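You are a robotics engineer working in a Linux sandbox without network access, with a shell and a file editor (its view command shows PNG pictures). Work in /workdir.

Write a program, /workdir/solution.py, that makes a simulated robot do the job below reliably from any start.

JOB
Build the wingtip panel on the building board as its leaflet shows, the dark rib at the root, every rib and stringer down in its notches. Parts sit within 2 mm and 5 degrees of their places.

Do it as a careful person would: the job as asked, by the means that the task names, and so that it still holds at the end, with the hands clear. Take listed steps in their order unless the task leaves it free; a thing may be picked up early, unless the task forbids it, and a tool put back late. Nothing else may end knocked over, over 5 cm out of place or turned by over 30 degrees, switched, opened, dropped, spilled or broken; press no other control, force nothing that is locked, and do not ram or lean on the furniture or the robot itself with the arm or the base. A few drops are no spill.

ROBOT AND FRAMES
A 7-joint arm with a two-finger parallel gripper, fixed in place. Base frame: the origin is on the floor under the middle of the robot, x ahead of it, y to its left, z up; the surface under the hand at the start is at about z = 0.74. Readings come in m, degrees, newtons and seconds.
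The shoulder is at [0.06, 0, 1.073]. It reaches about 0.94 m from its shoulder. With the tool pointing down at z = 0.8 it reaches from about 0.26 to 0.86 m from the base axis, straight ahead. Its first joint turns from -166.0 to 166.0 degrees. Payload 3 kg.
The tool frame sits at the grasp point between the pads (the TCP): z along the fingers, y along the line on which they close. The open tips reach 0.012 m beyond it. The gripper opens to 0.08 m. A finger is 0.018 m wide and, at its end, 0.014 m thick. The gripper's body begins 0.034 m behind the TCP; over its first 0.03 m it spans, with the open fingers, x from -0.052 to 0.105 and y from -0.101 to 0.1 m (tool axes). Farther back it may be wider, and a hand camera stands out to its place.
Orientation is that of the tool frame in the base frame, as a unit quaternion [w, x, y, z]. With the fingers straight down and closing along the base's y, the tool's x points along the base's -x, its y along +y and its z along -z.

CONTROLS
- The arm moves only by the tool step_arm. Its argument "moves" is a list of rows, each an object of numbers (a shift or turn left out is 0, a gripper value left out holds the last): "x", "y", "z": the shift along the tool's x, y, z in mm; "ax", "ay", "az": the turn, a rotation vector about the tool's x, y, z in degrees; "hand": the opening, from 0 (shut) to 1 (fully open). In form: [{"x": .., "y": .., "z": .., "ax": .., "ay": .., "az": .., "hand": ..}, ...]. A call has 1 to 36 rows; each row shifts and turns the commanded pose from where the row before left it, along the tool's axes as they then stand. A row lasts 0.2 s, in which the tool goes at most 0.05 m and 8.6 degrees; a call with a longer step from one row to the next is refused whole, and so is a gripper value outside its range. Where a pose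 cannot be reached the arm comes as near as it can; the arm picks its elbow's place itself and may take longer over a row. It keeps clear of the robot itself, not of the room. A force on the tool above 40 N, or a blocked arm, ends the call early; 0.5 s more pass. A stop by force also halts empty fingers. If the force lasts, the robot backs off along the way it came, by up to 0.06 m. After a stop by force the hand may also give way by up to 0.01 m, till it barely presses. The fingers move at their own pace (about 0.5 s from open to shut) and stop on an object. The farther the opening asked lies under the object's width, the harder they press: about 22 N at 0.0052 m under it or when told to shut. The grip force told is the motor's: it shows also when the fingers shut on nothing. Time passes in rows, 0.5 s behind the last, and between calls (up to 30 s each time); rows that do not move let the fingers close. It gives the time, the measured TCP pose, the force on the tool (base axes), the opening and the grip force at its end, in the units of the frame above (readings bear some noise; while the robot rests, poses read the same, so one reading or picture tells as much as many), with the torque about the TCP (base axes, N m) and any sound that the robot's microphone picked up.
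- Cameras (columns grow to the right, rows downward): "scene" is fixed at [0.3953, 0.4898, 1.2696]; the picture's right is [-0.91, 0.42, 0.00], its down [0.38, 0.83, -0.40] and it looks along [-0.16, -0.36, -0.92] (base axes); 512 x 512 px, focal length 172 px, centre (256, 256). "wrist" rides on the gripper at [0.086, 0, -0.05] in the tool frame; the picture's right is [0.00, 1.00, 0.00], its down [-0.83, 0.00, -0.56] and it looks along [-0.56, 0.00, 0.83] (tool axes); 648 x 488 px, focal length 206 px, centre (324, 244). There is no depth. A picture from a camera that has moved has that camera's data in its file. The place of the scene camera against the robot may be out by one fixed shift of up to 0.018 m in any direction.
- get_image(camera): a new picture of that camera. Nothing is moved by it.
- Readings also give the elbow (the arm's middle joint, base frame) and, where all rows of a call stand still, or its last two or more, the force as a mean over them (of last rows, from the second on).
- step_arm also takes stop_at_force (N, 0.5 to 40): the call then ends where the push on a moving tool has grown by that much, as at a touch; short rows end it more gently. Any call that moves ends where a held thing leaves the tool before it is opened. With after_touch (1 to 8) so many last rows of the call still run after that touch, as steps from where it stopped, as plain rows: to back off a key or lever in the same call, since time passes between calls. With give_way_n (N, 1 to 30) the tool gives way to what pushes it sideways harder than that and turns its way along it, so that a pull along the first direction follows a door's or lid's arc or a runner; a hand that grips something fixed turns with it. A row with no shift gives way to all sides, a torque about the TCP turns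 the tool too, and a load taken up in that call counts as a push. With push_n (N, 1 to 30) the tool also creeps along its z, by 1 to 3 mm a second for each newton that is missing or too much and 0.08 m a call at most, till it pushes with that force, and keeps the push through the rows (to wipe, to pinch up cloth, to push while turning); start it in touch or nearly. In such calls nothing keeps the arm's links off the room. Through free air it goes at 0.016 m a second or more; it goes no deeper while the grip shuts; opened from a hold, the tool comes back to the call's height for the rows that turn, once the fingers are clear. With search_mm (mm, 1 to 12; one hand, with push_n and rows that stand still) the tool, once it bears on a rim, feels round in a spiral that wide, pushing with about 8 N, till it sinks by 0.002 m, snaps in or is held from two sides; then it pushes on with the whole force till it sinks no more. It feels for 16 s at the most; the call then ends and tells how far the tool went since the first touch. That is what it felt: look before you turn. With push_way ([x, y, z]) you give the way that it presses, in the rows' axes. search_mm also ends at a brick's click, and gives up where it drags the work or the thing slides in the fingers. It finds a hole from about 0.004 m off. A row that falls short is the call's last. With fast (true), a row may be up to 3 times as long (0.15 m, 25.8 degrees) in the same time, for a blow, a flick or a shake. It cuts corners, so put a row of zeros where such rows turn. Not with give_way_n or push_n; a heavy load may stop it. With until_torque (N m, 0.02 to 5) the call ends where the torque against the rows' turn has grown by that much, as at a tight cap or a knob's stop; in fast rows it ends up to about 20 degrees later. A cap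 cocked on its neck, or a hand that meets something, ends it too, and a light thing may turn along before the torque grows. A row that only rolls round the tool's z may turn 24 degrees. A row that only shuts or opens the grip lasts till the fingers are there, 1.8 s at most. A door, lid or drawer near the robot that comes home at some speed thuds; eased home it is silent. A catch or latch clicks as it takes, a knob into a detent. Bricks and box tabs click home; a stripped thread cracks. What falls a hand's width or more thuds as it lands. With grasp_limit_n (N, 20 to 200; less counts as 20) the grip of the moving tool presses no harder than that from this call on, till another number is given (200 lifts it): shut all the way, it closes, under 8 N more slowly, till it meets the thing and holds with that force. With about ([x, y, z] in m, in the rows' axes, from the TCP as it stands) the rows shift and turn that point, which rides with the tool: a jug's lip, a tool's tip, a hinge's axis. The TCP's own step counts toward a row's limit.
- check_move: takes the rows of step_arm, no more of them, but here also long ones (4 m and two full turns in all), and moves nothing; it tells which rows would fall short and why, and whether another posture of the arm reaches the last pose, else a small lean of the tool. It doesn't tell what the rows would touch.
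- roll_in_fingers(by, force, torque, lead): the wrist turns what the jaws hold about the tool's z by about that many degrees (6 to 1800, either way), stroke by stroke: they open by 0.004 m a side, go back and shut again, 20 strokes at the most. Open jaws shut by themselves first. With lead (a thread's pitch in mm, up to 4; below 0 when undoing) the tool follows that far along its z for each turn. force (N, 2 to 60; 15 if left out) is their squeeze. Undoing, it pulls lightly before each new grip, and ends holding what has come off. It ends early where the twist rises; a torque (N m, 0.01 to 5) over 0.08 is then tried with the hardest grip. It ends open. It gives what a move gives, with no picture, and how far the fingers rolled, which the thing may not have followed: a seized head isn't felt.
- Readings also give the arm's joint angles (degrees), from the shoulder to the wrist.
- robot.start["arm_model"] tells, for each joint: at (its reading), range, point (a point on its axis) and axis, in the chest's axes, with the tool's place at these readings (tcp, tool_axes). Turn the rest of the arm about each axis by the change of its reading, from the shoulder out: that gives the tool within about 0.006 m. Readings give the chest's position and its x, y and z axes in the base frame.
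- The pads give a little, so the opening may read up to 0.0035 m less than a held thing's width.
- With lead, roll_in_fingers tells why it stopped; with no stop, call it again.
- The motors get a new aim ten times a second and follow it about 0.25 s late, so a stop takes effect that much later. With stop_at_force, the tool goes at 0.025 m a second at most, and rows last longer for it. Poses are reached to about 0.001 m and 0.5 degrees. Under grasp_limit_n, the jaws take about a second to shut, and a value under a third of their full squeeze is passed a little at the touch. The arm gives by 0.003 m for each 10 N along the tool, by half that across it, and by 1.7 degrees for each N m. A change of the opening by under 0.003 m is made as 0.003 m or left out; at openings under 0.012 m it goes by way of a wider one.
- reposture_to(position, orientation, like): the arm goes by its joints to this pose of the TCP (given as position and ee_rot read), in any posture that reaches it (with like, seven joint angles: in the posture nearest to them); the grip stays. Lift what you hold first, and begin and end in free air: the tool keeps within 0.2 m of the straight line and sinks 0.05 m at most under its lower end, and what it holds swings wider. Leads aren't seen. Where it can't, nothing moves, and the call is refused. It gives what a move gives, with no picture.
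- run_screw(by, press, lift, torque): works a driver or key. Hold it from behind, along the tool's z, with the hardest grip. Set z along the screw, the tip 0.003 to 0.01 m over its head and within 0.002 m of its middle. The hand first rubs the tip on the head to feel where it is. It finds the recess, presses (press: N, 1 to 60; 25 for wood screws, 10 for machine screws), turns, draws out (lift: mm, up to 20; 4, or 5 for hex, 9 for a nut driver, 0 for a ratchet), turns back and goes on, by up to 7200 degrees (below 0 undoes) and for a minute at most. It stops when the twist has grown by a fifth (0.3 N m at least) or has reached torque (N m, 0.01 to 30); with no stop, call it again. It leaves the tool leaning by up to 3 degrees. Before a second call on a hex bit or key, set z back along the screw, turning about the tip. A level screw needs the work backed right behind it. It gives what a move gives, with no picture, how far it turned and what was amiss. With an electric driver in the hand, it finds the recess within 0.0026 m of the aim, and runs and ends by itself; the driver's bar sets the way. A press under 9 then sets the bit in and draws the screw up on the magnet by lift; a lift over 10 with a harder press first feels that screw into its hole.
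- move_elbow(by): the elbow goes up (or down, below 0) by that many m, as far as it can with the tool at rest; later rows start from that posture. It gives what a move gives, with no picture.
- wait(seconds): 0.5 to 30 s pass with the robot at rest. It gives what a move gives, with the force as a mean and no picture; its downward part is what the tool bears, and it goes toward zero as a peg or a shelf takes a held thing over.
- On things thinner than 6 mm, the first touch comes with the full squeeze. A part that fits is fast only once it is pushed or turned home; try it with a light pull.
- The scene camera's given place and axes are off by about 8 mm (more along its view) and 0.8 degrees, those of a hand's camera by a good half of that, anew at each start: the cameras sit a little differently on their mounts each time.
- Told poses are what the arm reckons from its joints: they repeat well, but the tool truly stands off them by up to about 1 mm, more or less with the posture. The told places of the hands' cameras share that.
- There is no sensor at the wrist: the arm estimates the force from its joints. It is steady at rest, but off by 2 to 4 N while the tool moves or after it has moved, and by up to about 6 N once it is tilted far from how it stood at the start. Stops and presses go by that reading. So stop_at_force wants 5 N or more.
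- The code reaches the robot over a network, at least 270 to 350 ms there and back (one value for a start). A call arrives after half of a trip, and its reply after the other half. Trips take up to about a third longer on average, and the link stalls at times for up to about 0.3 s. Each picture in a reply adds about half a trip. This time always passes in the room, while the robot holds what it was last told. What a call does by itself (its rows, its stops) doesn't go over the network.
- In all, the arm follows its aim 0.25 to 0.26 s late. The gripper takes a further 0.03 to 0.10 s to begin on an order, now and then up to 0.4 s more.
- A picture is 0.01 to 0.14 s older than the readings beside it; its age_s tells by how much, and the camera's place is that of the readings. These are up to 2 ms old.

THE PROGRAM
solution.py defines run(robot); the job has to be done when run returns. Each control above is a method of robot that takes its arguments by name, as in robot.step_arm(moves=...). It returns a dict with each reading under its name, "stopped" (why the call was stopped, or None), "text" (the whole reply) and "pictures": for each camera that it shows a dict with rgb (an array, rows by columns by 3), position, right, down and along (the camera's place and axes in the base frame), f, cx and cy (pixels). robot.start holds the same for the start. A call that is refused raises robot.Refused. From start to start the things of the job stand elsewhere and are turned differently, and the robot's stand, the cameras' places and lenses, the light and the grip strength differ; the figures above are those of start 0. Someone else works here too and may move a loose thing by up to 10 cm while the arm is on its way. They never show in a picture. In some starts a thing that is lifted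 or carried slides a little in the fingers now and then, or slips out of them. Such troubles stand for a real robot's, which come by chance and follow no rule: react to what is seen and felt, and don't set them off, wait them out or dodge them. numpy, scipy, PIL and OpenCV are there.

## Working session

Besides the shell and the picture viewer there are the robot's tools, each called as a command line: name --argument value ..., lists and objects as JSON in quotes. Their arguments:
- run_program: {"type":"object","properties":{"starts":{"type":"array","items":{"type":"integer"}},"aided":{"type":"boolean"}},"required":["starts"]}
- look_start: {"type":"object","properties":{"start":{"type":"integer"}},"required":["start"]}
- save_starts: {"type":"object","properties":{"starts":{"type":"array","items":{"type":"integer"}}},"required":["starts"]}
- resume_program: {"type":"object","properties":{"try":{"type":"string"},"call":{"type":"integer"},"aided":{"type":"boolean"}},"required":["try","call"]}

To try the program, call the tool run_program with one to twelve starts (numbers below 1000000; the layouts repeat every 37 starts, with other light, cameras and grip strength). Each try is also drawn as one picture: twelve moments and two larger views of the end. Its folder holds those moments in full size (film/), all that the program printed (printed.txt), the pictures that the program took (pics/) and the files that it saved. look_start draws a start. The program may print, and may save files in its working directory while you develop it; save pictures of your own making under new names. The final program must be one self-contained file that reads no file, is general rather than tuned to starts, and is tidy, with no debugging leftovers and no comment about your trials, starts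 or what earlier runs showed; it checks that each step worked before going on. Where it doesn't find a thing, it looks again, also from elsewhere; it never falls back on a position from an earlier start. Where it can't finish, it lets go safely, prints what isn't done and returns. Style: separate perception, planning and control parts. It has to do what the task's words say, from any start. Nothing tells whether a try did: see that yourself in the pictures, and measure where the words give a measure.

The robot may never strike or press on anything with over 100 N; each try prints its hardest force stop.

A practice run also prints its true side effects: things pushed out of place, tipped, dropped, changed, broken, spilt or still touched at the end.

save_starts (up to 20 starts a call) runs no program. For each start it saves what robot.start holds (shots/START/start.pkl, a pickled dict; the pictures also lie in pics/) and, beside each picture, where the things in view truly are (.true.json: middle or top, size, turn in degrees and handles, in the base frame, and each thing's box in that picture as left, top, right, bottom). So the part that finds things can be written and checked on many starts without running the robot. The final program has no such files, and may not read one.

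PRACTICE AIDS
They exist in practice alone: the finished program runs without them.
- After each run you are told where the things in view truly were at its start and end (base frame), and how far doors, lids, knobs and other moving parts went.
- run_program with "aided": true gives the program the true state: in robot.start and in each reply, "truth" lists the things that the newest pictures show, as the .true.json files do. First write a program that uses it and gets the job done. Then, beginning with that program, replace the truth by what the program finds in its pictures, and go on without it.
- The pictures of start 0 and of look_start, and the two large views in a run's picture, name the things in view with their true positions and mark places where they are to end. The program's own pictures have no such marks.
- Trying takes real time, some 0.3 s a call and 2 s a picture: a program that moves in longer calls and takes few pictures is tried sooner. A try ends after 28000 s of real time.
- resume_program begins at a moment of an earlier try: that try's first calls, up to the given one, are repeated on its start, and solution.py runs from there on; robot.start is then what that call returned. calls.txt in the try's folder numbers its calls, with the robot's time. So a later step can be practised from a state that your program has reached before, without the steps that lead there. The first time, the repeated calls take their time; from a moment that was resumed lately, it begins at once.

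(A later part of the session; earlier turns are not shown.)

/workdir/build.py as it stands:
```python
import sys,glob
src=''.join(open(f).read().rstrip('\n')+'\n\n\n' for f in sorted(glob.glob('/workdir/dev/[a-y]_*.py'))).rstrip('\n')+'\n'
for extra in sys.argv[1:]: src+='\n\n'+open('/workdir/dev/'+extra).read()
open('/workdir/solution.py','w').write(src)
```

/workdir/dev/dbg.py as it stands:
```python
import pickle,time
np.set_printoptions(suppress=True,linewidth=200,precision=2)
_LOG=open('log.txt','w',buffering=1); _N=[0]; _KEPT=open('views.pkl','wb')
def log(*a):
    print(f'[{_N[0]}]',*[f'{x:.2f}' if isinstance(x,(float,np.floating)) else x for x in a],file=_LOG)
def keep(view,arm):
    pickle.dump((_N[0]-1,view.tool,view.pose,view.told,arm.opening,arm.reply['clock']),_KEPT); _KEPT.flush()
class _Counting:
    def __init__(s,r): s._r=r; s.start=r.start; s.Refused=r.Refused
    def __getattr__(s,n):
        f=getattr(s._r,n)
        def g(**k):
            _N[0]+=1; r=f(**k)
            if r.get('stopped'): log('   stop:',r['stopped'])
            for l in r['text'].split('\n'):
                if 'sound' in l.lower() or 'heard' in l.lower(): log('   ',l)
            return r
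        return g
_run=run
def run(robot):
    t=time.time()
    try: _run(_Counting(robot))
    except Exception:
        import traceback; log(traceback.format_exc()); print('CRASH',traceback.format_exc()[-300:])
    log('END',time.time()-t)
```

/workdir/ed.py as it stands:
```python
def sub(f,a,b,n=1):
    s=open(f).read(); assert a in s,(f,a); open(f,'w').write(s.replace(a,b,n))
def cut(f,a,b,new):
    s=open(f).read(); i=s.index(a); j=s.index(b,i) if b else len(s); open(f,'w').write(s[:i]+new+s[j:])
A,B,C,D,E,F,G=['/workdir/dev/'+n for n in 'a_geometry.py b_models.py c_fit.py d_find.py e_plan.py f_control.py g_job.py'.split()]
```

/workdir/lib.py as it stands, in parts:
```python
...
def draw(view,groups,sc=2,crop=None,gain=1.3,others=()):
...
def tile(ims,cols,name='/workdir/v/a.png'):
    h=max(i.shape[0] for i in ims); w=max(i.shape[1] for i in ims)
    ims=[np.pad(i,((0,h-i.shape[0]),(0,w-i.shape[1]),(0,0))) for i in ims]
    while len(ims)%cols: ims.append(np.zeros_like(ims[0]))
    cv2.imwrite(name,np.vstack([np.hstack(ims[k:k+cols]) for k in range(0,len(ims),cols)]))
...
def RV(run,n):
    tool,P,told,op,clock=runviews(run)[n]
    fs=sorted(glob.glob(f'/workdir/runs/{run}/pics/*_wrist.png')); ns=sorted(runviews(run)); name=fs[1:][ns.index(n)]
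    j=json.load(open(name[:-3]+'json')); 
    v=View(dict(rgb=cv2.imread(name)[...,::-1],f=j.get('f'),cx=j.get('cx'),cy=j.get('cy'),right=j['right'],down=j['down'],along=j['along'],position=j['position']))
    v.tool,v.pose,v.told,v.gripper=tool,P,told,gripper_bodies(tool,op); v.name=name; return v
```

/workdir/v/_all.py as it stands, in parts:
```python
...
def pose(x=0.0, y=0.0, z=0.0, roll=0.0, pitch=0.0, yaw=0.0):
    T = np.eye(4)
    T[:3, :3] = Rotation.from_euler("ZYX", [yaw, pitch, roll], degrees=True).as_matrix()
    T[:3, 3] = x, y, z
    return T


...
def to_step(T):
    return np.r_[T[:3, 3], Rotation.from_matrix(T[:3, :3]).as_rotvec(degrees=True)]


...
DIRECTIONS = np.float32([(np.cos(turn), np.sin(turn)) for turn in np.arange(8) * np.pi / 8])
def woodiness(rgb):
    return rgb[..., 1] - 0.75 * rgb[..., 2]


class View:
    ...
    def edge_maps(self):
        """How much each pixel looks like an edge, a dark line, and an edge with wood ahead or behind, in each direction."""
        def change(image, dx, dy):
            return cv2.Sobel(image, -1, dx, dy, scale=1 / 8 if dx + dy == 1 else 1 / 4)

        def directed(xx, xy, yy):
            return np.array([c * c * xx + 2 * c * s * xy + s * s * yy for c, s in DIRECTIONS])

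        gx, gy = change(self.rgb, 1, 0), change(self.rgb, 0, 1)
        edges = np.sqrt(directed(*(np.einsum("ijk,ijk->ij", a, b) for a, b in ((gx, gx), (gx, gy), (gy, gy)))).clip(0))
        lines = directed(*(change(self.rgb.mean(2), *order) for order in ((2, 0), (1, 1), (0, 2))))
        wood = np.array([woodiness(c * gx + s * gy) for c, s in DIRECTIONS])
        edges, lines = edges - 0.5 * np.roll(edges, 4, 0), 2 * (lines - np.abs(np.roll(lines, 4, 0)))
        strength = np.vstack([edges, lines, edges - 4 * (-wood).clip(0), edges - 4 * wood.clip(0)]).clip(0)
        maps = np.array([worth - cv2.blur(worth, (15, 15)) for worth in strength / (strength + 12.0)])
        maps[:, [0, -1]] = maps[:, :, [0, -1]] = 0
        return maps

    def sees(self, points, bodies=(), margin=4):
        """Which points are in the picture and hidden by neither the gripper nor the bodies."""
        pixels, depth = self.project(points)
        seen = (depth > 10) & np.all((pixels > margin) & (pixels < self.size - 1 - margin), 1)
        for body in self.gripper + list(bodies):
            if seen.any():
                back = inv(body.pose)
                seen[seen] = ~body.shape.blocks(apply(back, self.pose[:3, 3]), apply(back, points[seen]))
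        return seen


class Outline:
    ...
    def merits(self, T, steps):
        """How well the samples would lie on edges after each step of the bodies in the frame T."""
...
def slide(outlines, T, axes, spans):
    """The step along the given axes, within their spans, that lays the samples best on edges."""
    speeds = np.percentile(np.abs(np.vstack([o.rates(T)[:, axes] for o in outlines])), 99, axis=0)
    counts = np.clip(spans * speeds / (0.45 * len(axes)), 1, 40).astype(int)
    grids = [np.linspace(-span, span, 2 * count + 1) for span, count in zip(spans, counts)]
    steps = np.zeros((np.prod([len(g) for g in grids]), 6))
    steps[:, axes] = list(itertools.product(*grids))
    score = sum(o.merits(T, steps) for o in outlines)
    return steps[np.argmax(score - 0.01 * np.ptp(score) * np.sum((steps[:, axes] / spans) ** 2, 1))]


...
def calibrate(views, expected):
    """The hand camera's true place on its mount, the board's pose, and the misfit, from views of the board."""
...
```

run_program --starts '[0,1,2,4,6,8,9,11]'

```text
start 0: the program did not end by itself; ended at 21 s after 11 calls; force stops 0; side effects: none; picture: runs/022_start0/film.png
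truly, at the start (base frame, m): building board middle [0.396, 0.425, 0.752], turned -51.0 degrees; leading edge strip middle [0.718, 0.159, 0.749], turned 43.0 degrees; trailing edge strip middle [0.601, 0.248, 0.759], turned 45.0 degrees; slotted spar middle [0.748, 0.125, 0.751], turned -130.0 degrees; dark root rib middle [0.174, 0.65, 0.763], turned -68.0 degrees; wing rib middle [0.149, 0.713, 0.763], turned -68.0 degrees; wing rib middle [0.136, 0.744, 0.763], turned -68.0 degrees; wing rib middle [0.162, 0.681, 0.763], turned -68.0 degrees; wing rib middle [0.187, 0.619, 0.763], turned -68.0 degrees; wing rib middle [0.2, 0.587, 0.763], turned -68.0 degrees; square stringer middle [0.629, 0.219, 0.757], turned 45.0 degrees; square stringer middle [0.653, 0.196, 0.757], turned 45.0 degrees; strip rest middle [0.622, 0.226, 0.751], turned 45.0 degrees
truly, at the end (base frame, m): building board middle [0.396, 0.425, 0.752], turned -51.0 degrees; leading edge strip middle [0.718, 0.159, 0.749], turned 43.0 degrees; trailing edge strip middle [0.601, 0.248, 0.759], turned 45.0 degrees; slotted spar middle [0.748, 0.125, 0.751], turned -130.0 degrees; dark root rib middle [0.174, 0.65, 0.763], turned -68.0 degrees; wing rib middle [0.149, 0.713, 0.763], turned -68.0 degrees; wing rib middle [0.136, 0.744, 0.763], turned -68.0 degrees; wing rib middle [0.162, 0.681, 0.763], turned -68.0 degrees; wing rib middle [0.187, 0.619, 0.763], turned -68.0 degrees; wing rib middle [0.2, 0.587, 0.763], turned -68.0 degrees; square stringer middle [0.629, 0.219, 0.757], turned 45.0 degrees; square stringer middle [0.653, 0.196, 0.757], turned 45.0 degrees; leaflet middle [0.577, 0.611, 0.873], turned -46.0 degrees; strip rest middle [0.622, 0.226, 0.751], turned 45.0 degrees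; rib holder middle [0.168, 0.666, 0.747], turned -68.0 degrees

start 1: the program ran to its end; ended at 77 s after 31 calls; force stops 0; side effects: none; picture: runs/022_start1/film.png
truly, at the start (base frame, m): building board middle [0.363, 0.396, 0.752], turned -39.0 degrees; leading edge strip middle [0.536, 0.181, 0.763], turned 56.0 degrees; trailing edge strip middle [0.573, 0.156, 0.759], turned 56.0 degrees; slotted spar middle [0.743, 0.109, 0.751], turned -138.0 degrees; dark root rib middle [0.124, 0.639, 0.763], turned -76.0 degrees; wing rib middle [0.108, 0.705, 0.763], turned -76.0 degrees; wing rib middle [0.1, 0.738, 0.763], turned -76.0 degrees; wing rib middle [0.116, 0.672, 0.763], turned -76.0 degrees; wing rib middle [0.132, 0.606, 0.763], turned -76.0 degrees; wing rib middle [0.14, 0.573, 0.763], turned -76.0 degrees; square stringer middle [0.607, 0.134, 0.757], turned 56.0 degrees; square stringer middle [0.634, 0.116, 0.757], turned 56.0 degrees; leaflet middle [0.553, 0.594, 0.873], turned -45.0 degrees; rib holder middle [0.12, 0.655, 0.747], turned -76.0 degrees
truly, at the end (base frame, m): building board middle [0.363, 0.396, 0.752], turned -39.0 degrees; leading edge strip middle [0.536, 0.181, 0.763], turned 56.0 degrees; trailing edge strip middle [0.311, 0.332, 0.766], turned -42.0 degrees; slotted spar middle [0.743, 0.109, 0.751], turned -138.0 degrees; dark root rib middle [0.124, 0.639, 0.763], turned -76.0 degrees; wing rib middle [0.108, 0.705, 0.763], turned -76.0 degrees; wing rib middle [0.1, 0.738, 0.763], turned -76.0 degrees; wing rib middle [0.116, 0.672, 0.763], turned -76.0 degrees; wing rib middle [0.132, 0.606, 0.763], turned -76.0 degrees; wing rib middle [0.14, 0.573, 0.763], turned -76.0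 degrees; leaflet middle [0.553, 0.594, 0.873], turned -45.0 degrees; strip rest middle [0.598, 0.14, 0.751], turned 56.0 degrees; rib holder middle [0.12, 0.655, 0.747], turned -76.0 degrees
the trailing edge has slipped out of the fingers

start 2: the program ran to its end; ended at 503 s after 325 calls; force stops 0; side effects: none; picture: runs/022_start2/film.png
truly, at the start (base frame, m): building board middle [0.468, 0.435, 0.752], turned -47.0 degrees; leading edge strip middle [0.585, 0.227, 0.763], turned 46.0 degrees; trailing edge strip middle [0.649, 0.217, 0.759], turned 41.0 degrees; slotted spar middle [0.744, 0.089, 0.759], turned 23.0 degrees; dark root rib middle [0.252, 0.709, 0.763], turned -13.0 degrees; wing rib middle [0.186, 0.724, 0.763], turned -13.0 degrees; wing rib middle [0.153, 0.732, 0.763], turned -13.0 degrees; wing rib middle [0.219, 0.717, 0.763], turned -13.0 degrees; wing rib middle [0.285, 0.701, 0.763], turned -13.0 degrees; wing rib middle [0.318, 0.693, 0.763], turned -13.0 degrees; square stringer middle [0.676, 0.187, 0.757], turned 41.0 degrees; square stringer middle [0.698, 0.162, 0.757], turned 41.0 degrees; rib holder middle [0.236, 0.713, 0.747], turned -13.0 degrees
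truly, at the end (base frame, m): building board middle [0.468, 0.435, 0.752], turned -47.0 degrees; leading edge strip middle [0.521, 0.486, 0.765], turned -47.0 degrees; trailing edge strip middle [0.413, 0.385, 0.761], turned -47.0 degrees; slotted spar middle [0.482, 0.449, 0.767], turned 133.0 degrees; dark root rib middle [0.372, 0.539, 0.771], turned -47.0 degrees; wing rib middle [0.449, 0.457, 0.771], turned -47.0 degrees; wing rib middle [0.487, 0.416, 0.771], turned -47.0 degrees; wing rib middle [0.563, 0.334, 0.771], turned -47.0 degrees; wing rib middle [0.525, 0.375, 0.771], turned -47.0 degrees; wing rib middle [0.41, 0.498, 0.771], turned -47.0 degrees; square stringer middle [0.452, 0.422, 0.775], turned 133.0 degrees; square stringer middle [0.5, 0.466, 0.781], turned 133.0 degrees; leaflet middle [0.641, 0.592, 0.873], turned -45.0 degrees; strip rest middle [0.669, 0.194, 0.751], turned 41.0 degrees; rib holder middle [0.236, 0.713, 0.747], turned -13.0 degrees
the panel is built

start 4: the program ran to its end; ended at 494 s after 313 calls; force stops 0; side effects: none; picture: runs/022_start4/film.png
truly, at the start (base frame, m): building board middle [0.437, 0.407, 0.752], turned 139.0 degrees; leading edge strip middle [0.616, 0.235, 0.763], turned 55.0 degrees; trailing edge strip middle [0.653, 0.21, 0.759], turned 55.0 degrees; slotted spar middle [0.777, 0.105, 0.751], turned -137.0 degrees; dark root rib middle [0.182, 0.635, 0.763], turned -70.0 degrees; wing rib middle [0.159, 0.699, 0.763], turned -70.0 degrees; wing rib middle [0.148, 0.731, 0.763], turned -70.0 degrees; wing rib middle [0.17, 0.667, 0.763], turned -70.0 degrees; wing rib middle [0.193, 0.603, 0.763], turned -70.0 degrees; wing rib middle [0.205, 0.571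, 0.763], turned -70.0 degrees; square stringer middle [0.686, 0.187, 0.757], turned 55.0 degrees; square stringer middle [0.713, 0.168, 0.757], turned 55.0 degrees; strip rest middle [0.678, 0.192, 0.751], turned 55.0 degrees
truly, at the end (base frame, m): building board middle [0.437, 0.407, 0.752], turned 139.0 degrees; leading edge strip middle [0.389, 0.351, 0.765], turned 139.0 degrees; trailing edge strip middle [0.486, 0.463, 0.761], turned 139.0 degrees; slotted spar middle [0.424, 0.392, 0.767], turned -41.0 degrees; dark root rib middle [0.543, 0.315, 0.771], turned 139.0 degrees; wing rib middle [0.331, 0.498, 0.771], turned 139.0 degrees; wing rib middle [0.416, 0.425, 0.771], turned 139.0 degrees; wing rib middle [0.458, 0.388, 0.771], turned 139.0 degrees; wing rib middle [0.5, 0.352, 0.771], turned 139.0 degrees; wing rib middle [0.373, 0.461, 0.771], turned 139.0 degrees; square stringer middle [0.45, 0.423, 0.775], turned 139.0 degrees; square stringer middle [0.407, 0.374, 0.781], turned 139.0 degrees; strip rest middle [0.678, 0.192, 0.751], turned 55.0 degrees; leaflet middle [0.573, 0.662, 0.873], turned -45.0 degrees; rib holder middle [0.176, 0.651, 0.747], turned -70.0 degrees
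the panel is built

start 6: the program ran to its end; ended at 535 s after 342 calls; force stops 0; side effects: none; picture: runs/022_start6/film.png
truly, at the start (base frame, m): building board middle [0.386, 0.509, 0.752], turned -49.0 degrees; leading edge strip middle [0.549, 0.291, 0.763], turned 36.0 degrees; trailing edge strip middle [0.575, 0.254, 0.759], turned 36.0 degrees; slotted spar middle [0.639, 0.167, 0.765], turned 36.0 degrees; dark root rib middle [0.106, 0.709, 0.763], turned -37.0 degrees; wing rib middle [0.052, 0.75, 0.763], turned -37.0 degrees; wing rib middle [0.024, 0.77, 0.763], turned -37.0 degrees; wing rib middle [0.079, 0.729, 0.763], turned -37.0 degrees; wing rib middle [0.133, 0.689, 0.763], turned -37.0 degrees; wing rib middle [0.16, 0.668, 0.763], turned -37.0 degrees; square stringer middle [0.599, 0.222, 0.757], turned 36.0 degrees; square stringer middle [0.618, 0.195, 0.757], turned 36.0 degrees; leaflet middle [0.538, 0.697, 0.873], turned -44.0 degrees; strip rest middle [0.593, 0.23, 0.751], turned 36.0 degrees
truly, at the end (base frame, m): building board middle [0.386, 0.509, 0.752], turned -49.0 degrees; leading edge strip middle [0.443, 0.558, 0.765], turned -49.0 degrees; trailing edge strip middle [0.33, 0.461, 0.761], turned -49.0 degrees; slotted spar middle [0.401, 0.522, 0.767], turned 131.0 degrees; dark root rib middle [0.296, 0.616, 0.771], turned -49.0 degrees; wing rib middle [0.332, 0.574, 0.771], turned -49.0 degrees; wing rib middle [0.369, 0.531, 0.771], turned -49.0 degrees; wing rib middle [0.405, 0.489, 0.771], turned -49.0 degrees; wing rib middle [0.441, 0.446, 0.771], turned -49.0 degrees; wing rib middle [0.478, 0.404, 0.771], turned -49.0 degrees; square stringer middle [0.42, 0.538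, 0.781], turned 131.0 degrees; square stringer middle [0.371, 0.496, 0.775], turned 131.0 degrees; leaflet middle [0.538, 0.697, 0.873], turned -44.0 degrees; strip rest middle [0.593, 0.23, 0.751], turned 36.0 degrees; rib holder middle [0.092, 0.719, 0.747], turned -37.0 degrees
the panel is built

start 8: the program did not end by itself; ended at 22 s after 11 calls; force stops 0; side effects: none; picture: runs/022_start8/film.png
truly, at the start (base frame, m): building board middle [0.302, 0.465, 0.752], turned -46.0 degrees; leading edge strip middle [0.463, 0.315, 0.763], turned 45.0 degrees; trailing edge strip middle [0.495, 0.283, 0.759], turned 45.0 degrees; slotted spar middle [0.645, 0.225, 0.751], turned 47.0 degrees; dark root rib middle [0.036, 0.685, 0.763], turned -66.0 degrees; wing rib middle [0.008, 0.747, 0.763], turned -66.0 degrees; wing rib middle [-0.005, 0.779, 0.763], turned -66.0 degrees; wing rib middle [0.022, 0.716, 0.763], turned -66.0 degrees; wing rib middle [0.049, 0.654, 0.763], turned -66.0 degrees; wing rib middle [0.063, 0.623, 0.763], turned -66.0 degrees; square stringer middle [0.523, 0.255, 0.757], turned 45.0 degrees; square stringer middle [0.547, 0.231, 0.757], turned 45.0 degrees; leaflet middle [0.421, 0.679, 0.873], turned -49.0 degrees
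truly, at the end (base frame, m): building board middle [0.302, 0.465, 0.752], turned -46.0 degrees; leading edge strip middle [0.463, 0.315, 0.763], turned 45.0 degrees; trailing edge strip middle [0.495, 0.283, 0.759], turned 45.0 degrees; slotted spar middle [0.645, 0.225, 0.751], turned 47.0 degrees; dark root rib middle [0.036, 0.685, 0.763], turned -66.0 degrees; wing rib middle [0.008, 0.747, 0.763], turned -66.0 degrees; wing rib middle [-0.005, 0.779, 0.763], turned -66.0 degrees; wing rib middle [0.022, 0.716, 0.763], turned -66.0 degrees; wing rib middle [0.049, 0.654, 0.763], turned -66.0 degrees; wing rib middle [0.063, 0.623, 0.763], turned -66.0 degrees; square stringer middle [0.523, 0.255, 0.757], turned 45.0 degrees; square stringer middle [0.547, 0.231, 0.757], turned 45.0 degrees; leaflet middle [0.421, 0.679, 0.873], turned -49.0 degrees; strip rest middle [0.516, 0.262, 0.751], turned 45.0 degrees; rib holder middle [0.029, 0.701, 0.747], turned -66.0 degrees

start 9: the program ran to its end; ended at 598 s after 389 calls; force stops 0; side effects: none; picture: runs/022_start9/film.png
truly, at the start (base frame, m): building board middle [0.562, 0.127, 0.752], turned -95.0 degrees; leading edge strip middle [0.558, -0.111, 0.763], turned 0.0 degrees; trailing edge strip middle [0.558, -0.156, 0.759], turned 0.0 degrees; slotted spar middle [0.579, -0.319, 0.751], turned -176.0 degrees; dark root rib middle [0.547, 0.474, 0.763], turned -78.0 degrees; wing rib middle [0.532, 0.541, 0.763], turned -78.0 degrees; wing rib middle [0.525, 0.574, 0.763], turned -78.0 degrees; wing rib middle [0.54, 0.507, 0.763], turned -78.0 degrees; wing rib middle [0.554, 0.441, 0.763], turned -78.0 degrees; wing rib middle [0.561, 0.408, 0.763], turned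 -78.0 degrees; square stringer middle [0.558, -0.196, 0.757], turned 0.0 degrees; square stringer middle [0.558, -0.229, 0.757], turned 0.0 degrees; leaflet middle [0.8, 0.13, 0.873], turned -89.0 degrees; rib holder middle [0.543, 0.491, 0.747], turned -78.0 degrees; strip rest middle [0.558, -0.186, 0.751], turned 0.0 degrees
truly, at the end (base frame, m): building board middle [0.562, 0.127, 0.752], turned -95.0 degrees; leading edge strip middle [0.636, 0.121, 0.765], turned -95.0 degrees; trailing edge strip middle [0.488, 0.133, 0.761], turned -95.0 degrees; slotted spar middle [0.582, 0.125, 0.767], turned -95.0 degrees; dark root rib middle [0.575, 0.266, 0.771], turned -95.0 degrees; wing rib middle [0.552, -0.013, 0.771], turned -95.0 degrees; wing rib middle [0.57, 0.211, 0.771], turned -95.0 degrees; wing rib middle [0.556, 0.043, 0.771], turned -95.0 degrees; wing rib middle [0.561, 0.099, 0.771], turned -95.0 degrees; wing rib middle [0.566, 0.155, 0.771], turned -95.0 degrees; square stringer middle [0.543, 0.128, 0.775], turned 85.0 degrees; square stringer middle [0.607, 0.123, 0.781], turned 85.0 degrees; leaflet middle [0.8, 0.13, 0.873], turned -89.0 degrees; strip rest middle [0.558, -0.186, 0.751], turned 0.0 degrees; rib holder middle [0.543, 0.491, 0.747], turned -78.0 degrees
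the panel is built

start 11: the program ran to its end; ended at 549 s after 329 calls; force stops 0; side effects: none; picture: runs/022_start11/film.png
truly, at the start (base frame, m): building board middle [0.539, 0.515, 0.752], turned -47.0 degrees; leading edge strip middle [0.734, 0.328, 0.763], turned 36.0 degrees; trailing edge strip middle [0.761, 0.291, 0.759], turned 36.0 degrees; slotted spar middle [0.824, 0.204, 0.765], turned 36.0 degrees; dark root rib middle [0.304, 0.716, 0.763], turned -54.0 degrees; wing rib middle [0.264, 0.771, 0.763], turned -54.0 degrees; wing rib middle [0.244, 0.798, 0.763], turned -54.0 degrees; wing rib middle [0.284, 0.743, 0.763], turned -54.0 degrees; wing rib middle [0.324, 0.688, 0.763], turned -54.0 degrees; wing rib middle [0.344, 0.661, 0.763], turned -54.0 degrees; square stringer middle [0.784, 0.259, 0.757], turned 36.0 degrees; square stringer middle [0.804, 0.232, 0.757], turned 36.0 degrees
truly, at the end (base frame, m): building board middle [0.539, 0.515, 0.752], turned -47.0 degrees; leading edge strip middle [0.593, 0.566, 0.765], turned -47.0 degrees; trailing edge strip middle [0.485, 0.465, 0.761], turned -47.0 degrees; slotted spar middle [0.554, 0.529, 0.767], turned 133.0 degrees; dark root rib middle [0.444, 0.618, 0.771], turned -47.0 degrees; wing rib middle [0.559, 0.496, 0.771], turned -47.0 degrees; wing rib middle [0.482, 0.577, 0.771], turned -47.0 degrees; wing rib middle [0.636, 0.414, 0.771], turned -47.0 degrees; wing rib middle [0.597, 0.455, 0.771], turned -47.0 degrees; wing rib middle [0.52, 0.536, 0.771], turned -47.0 degrees; square stringer middle [0.524, 0.502, 0.775], turned 133.0 degrees; square stringer middle [0.571, 0.546, 0.781], turned 133.0 degrees; leaflet middle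 [0.731, 0.705, 0.873], turned -45.0 degrees; rib holder middle [0.294, 0.731, 0.747], turned -54.0 degrees; strip rest middle [0.779, 0.267, 0.751], turned 36.0 degrees
the panel is built
```

```bash
cd /workdir; for s in 0 8; do cat runs/022_start$s/log.txt | cut -c1-200; cat runs/022_start$s/printed.txt | tail -5; ls runs/022_start$s; tail -2 runs/022_start$s/calls.txt; done; grep -v -e filled -e found runs/022_start1/log.txt | tail -22 | cut -c1-220 | sed 's/  */ /g'; grep END runs/022*/log.txt; free -m
```

```text
[3] board? 0.67
calls.txt
film
film.png
log.txt
pics
printed.txt
solution.py
views.pkl
10 20.8 s step_arm
11 21.1 s get_image
[3] board? 0.73
calls.txt
film
film.png
log.txt
pics
printed.txt
solution.py
views.pkl
10 21.6 s step_arm
11 22.1 s get_image
[3] board? 0.61
[11] calibration [-2. -1.91 -1.41 0.27 -0.29 -0.07] 0.24 [363.52 397.39 756. ] -38.73
[11] leaflet 0.90 [ 18.13 179.99 -16.15 -0.15 -0.12 -5.89]
[11] ===== trailing edge at x 0, y -75 mm
[17] scan [578.65 154.79 754. ]
[17] grip 0.15 [ 0. 0. 12. 0. -0. -0.] [0. 0. 0. 0. 0. 0.]
[19] near [-1.51 0.29 -0.22 -0.23 0.18 0.02] 0.91 0.49 242.45
[21] down False [-0.28 -0.93 -0. 0.08 -0.26 0.3 ] [ 1.6 -0.6 1.2]
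[22] shut 21.00 [1.7 0. 1.5]
[24] slid? 0.83 0.16 0.97 0.90 [ 1.4 -0.11 -0.14]
[24] hold [ 1.4 -0.1 -0.11 0.1 -0.14 0.05] 0.97 0.90 21.00
[26] hold [ 0.13 -0.03 -0.31 0.08 -0.26 0. ] 0.90 0.75 21.00
[26] follow 0.92 984.85 [-0.39 -0.2 0.29 0.1 -0.05 -0.04]
[26] align 0 [ 1.17 1.01 13.02 0.1 -0.03 -0.07] 1.17 1.19
[27] stop: stopped in row 3: the held thing left the tool; the commanded pose is now the measured one
[27] SETBACK the trailing edge has slipped out of the fingers
[27] SLIP at [316.7 340.6 783.9] [ -0.53 -73.35 27.74]
[31] scan [316.7 340.6 754. ]
[31] END 77.61
runs/022_start1/log.txt:[31] END 77.61
runs/022_start11/log.txt:[329] END 297.40
runs/022_start2/log.txt:[325] END 268.91
runs/022_start4/log.txt:[313] END 268.63
runs/022_start6/log.txt:[342] END 294.84
runs/022_start9/log.txt:[389] END 324.77
               total        used        free      shared  buff/cache   available
Mem:            3987         373        3329          13         508        3613
Swap:              0           0           0
```

```bash
cd /workdir && cat > t24.py <<'EOF'
from lib import *
import resource
rss=lambda:resource.getrusage(resource.RUSAGE_SELF).ru_maxrss/1024
print(rss())
views=[RV('022_start8',n) for n in (4,6,8,10)]
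for v in views: v.pose=v.told
print(rss()); t=time.time(); m=views[0].edge_maps; print(m.dtype,m.nbytes/1e6,rss(),time.time()-t)
t=time.time(); c=calibrate(views,pose(302,465,756,yaw=-46)); print(to_step(c[0]),c[2],rss(),time.time()-t)
EOF
python3 t24.py; python3 - <<'EOF'
from lib import *
a=[draw(RV('022_start1',n),[],1,gain=1.2) for n in (25,28,30)]
tile(a,2)
EOF
```

```text
93.9453125
116.28515625
float32 40.476672 297.8984375 0.15777993202209473
[-1.14  2.39  7.67  0.05 -0.14  0.09] 0.5154800008916919 826.17578125 4.98259425163269
```

View /workdir/v/a.png

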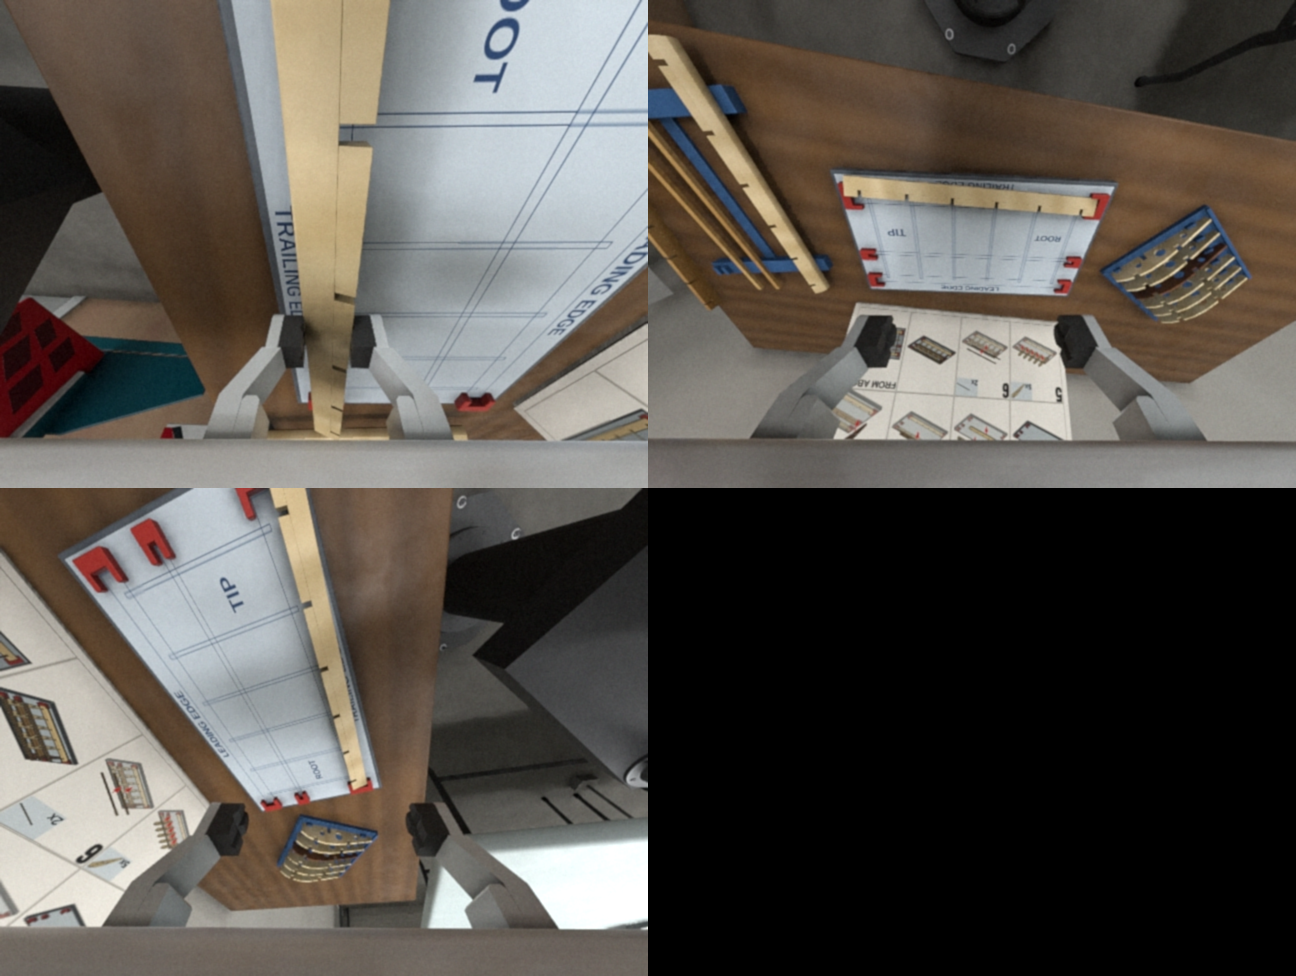

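```bash
cd /workdir && python3 - <<'EOF'
from ed import *
cut(C,'''        """How much each pixel looks like an edge''','    def sees(','''        """How much each pixel looks like an edge, a dark line, and an edge with wood ahead or behind, in each direction."""
        def change(image, dx, dy):
            return cv2.Sobel(image, -1, dx, dy, scale=1 / 8 if dx + dy == 1 else 1 / 4)

        def directed(c, s, xx, xy, yy):
            return c * c * xx + 2 * c * s * xy + s * s * yy

        gx, gy = change(self.rgb, 1, 0), change(self.rgb, 0, 1)
        slopes = [np.einsum("ijk,ijk->ij", a, b) for a, b in ((gx, gx), (gx, gy), (gy, gy))]
        bends = [change(self.rgb.mean(2), *order) for order in ((2, 0), (1, 1), (0, 2))]
        maps = np.zeros((4, len(DIRECTIONS)) + self.rgb.shape[:2], np.int8)
        for k, (c, s) in enumerate(DIRECTIONS):
            edge = np.sqrt(directed(c, s, *slopes).clip(0)) - 0.5 * np.sqrt(directed(-s, c, *slopes).clip(0))
            line = 2 * (directed(c, s, *bends) - np.abs(directed(-s, c, *bends)))
            wood = c * woodiness(gx) + s * woodiness(gy)
            for layer, strength in enumerate((edge, line, edge - 4 * (-wood).clip(0), edge - 4 * wood.clip(0))):
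                worth = 127 * strength.clip(0) / (strength.clip(0) + 12.0)
                maps[layer, k, 1:-1, 1:-1] = np.rint(worth - cv2.blur(worth, (15, 15)))[1:-1, 1:-1]
        return maps.reshape((-1,) + self.rgb.shape[:2])

''')
sub(C,'score = sum(o.merits(T, steps) for o in outlines)','''score = np.concatenate([sum(o.merits(T, batch) for o in outlines) for batch in np.array_split(steps, len(steps) // 600 + 1)])''')
EOF
python3 t24.py; python3 build.py dbg.py
```

```text
94.1875
116.6640625
int8 10.119168 147.7890625 0.061331987380981445
[-1.14  2.39  7.67  0.05 -0.14  0.09] 0.5154800008916919 226.453125 3.7583889961242676
```

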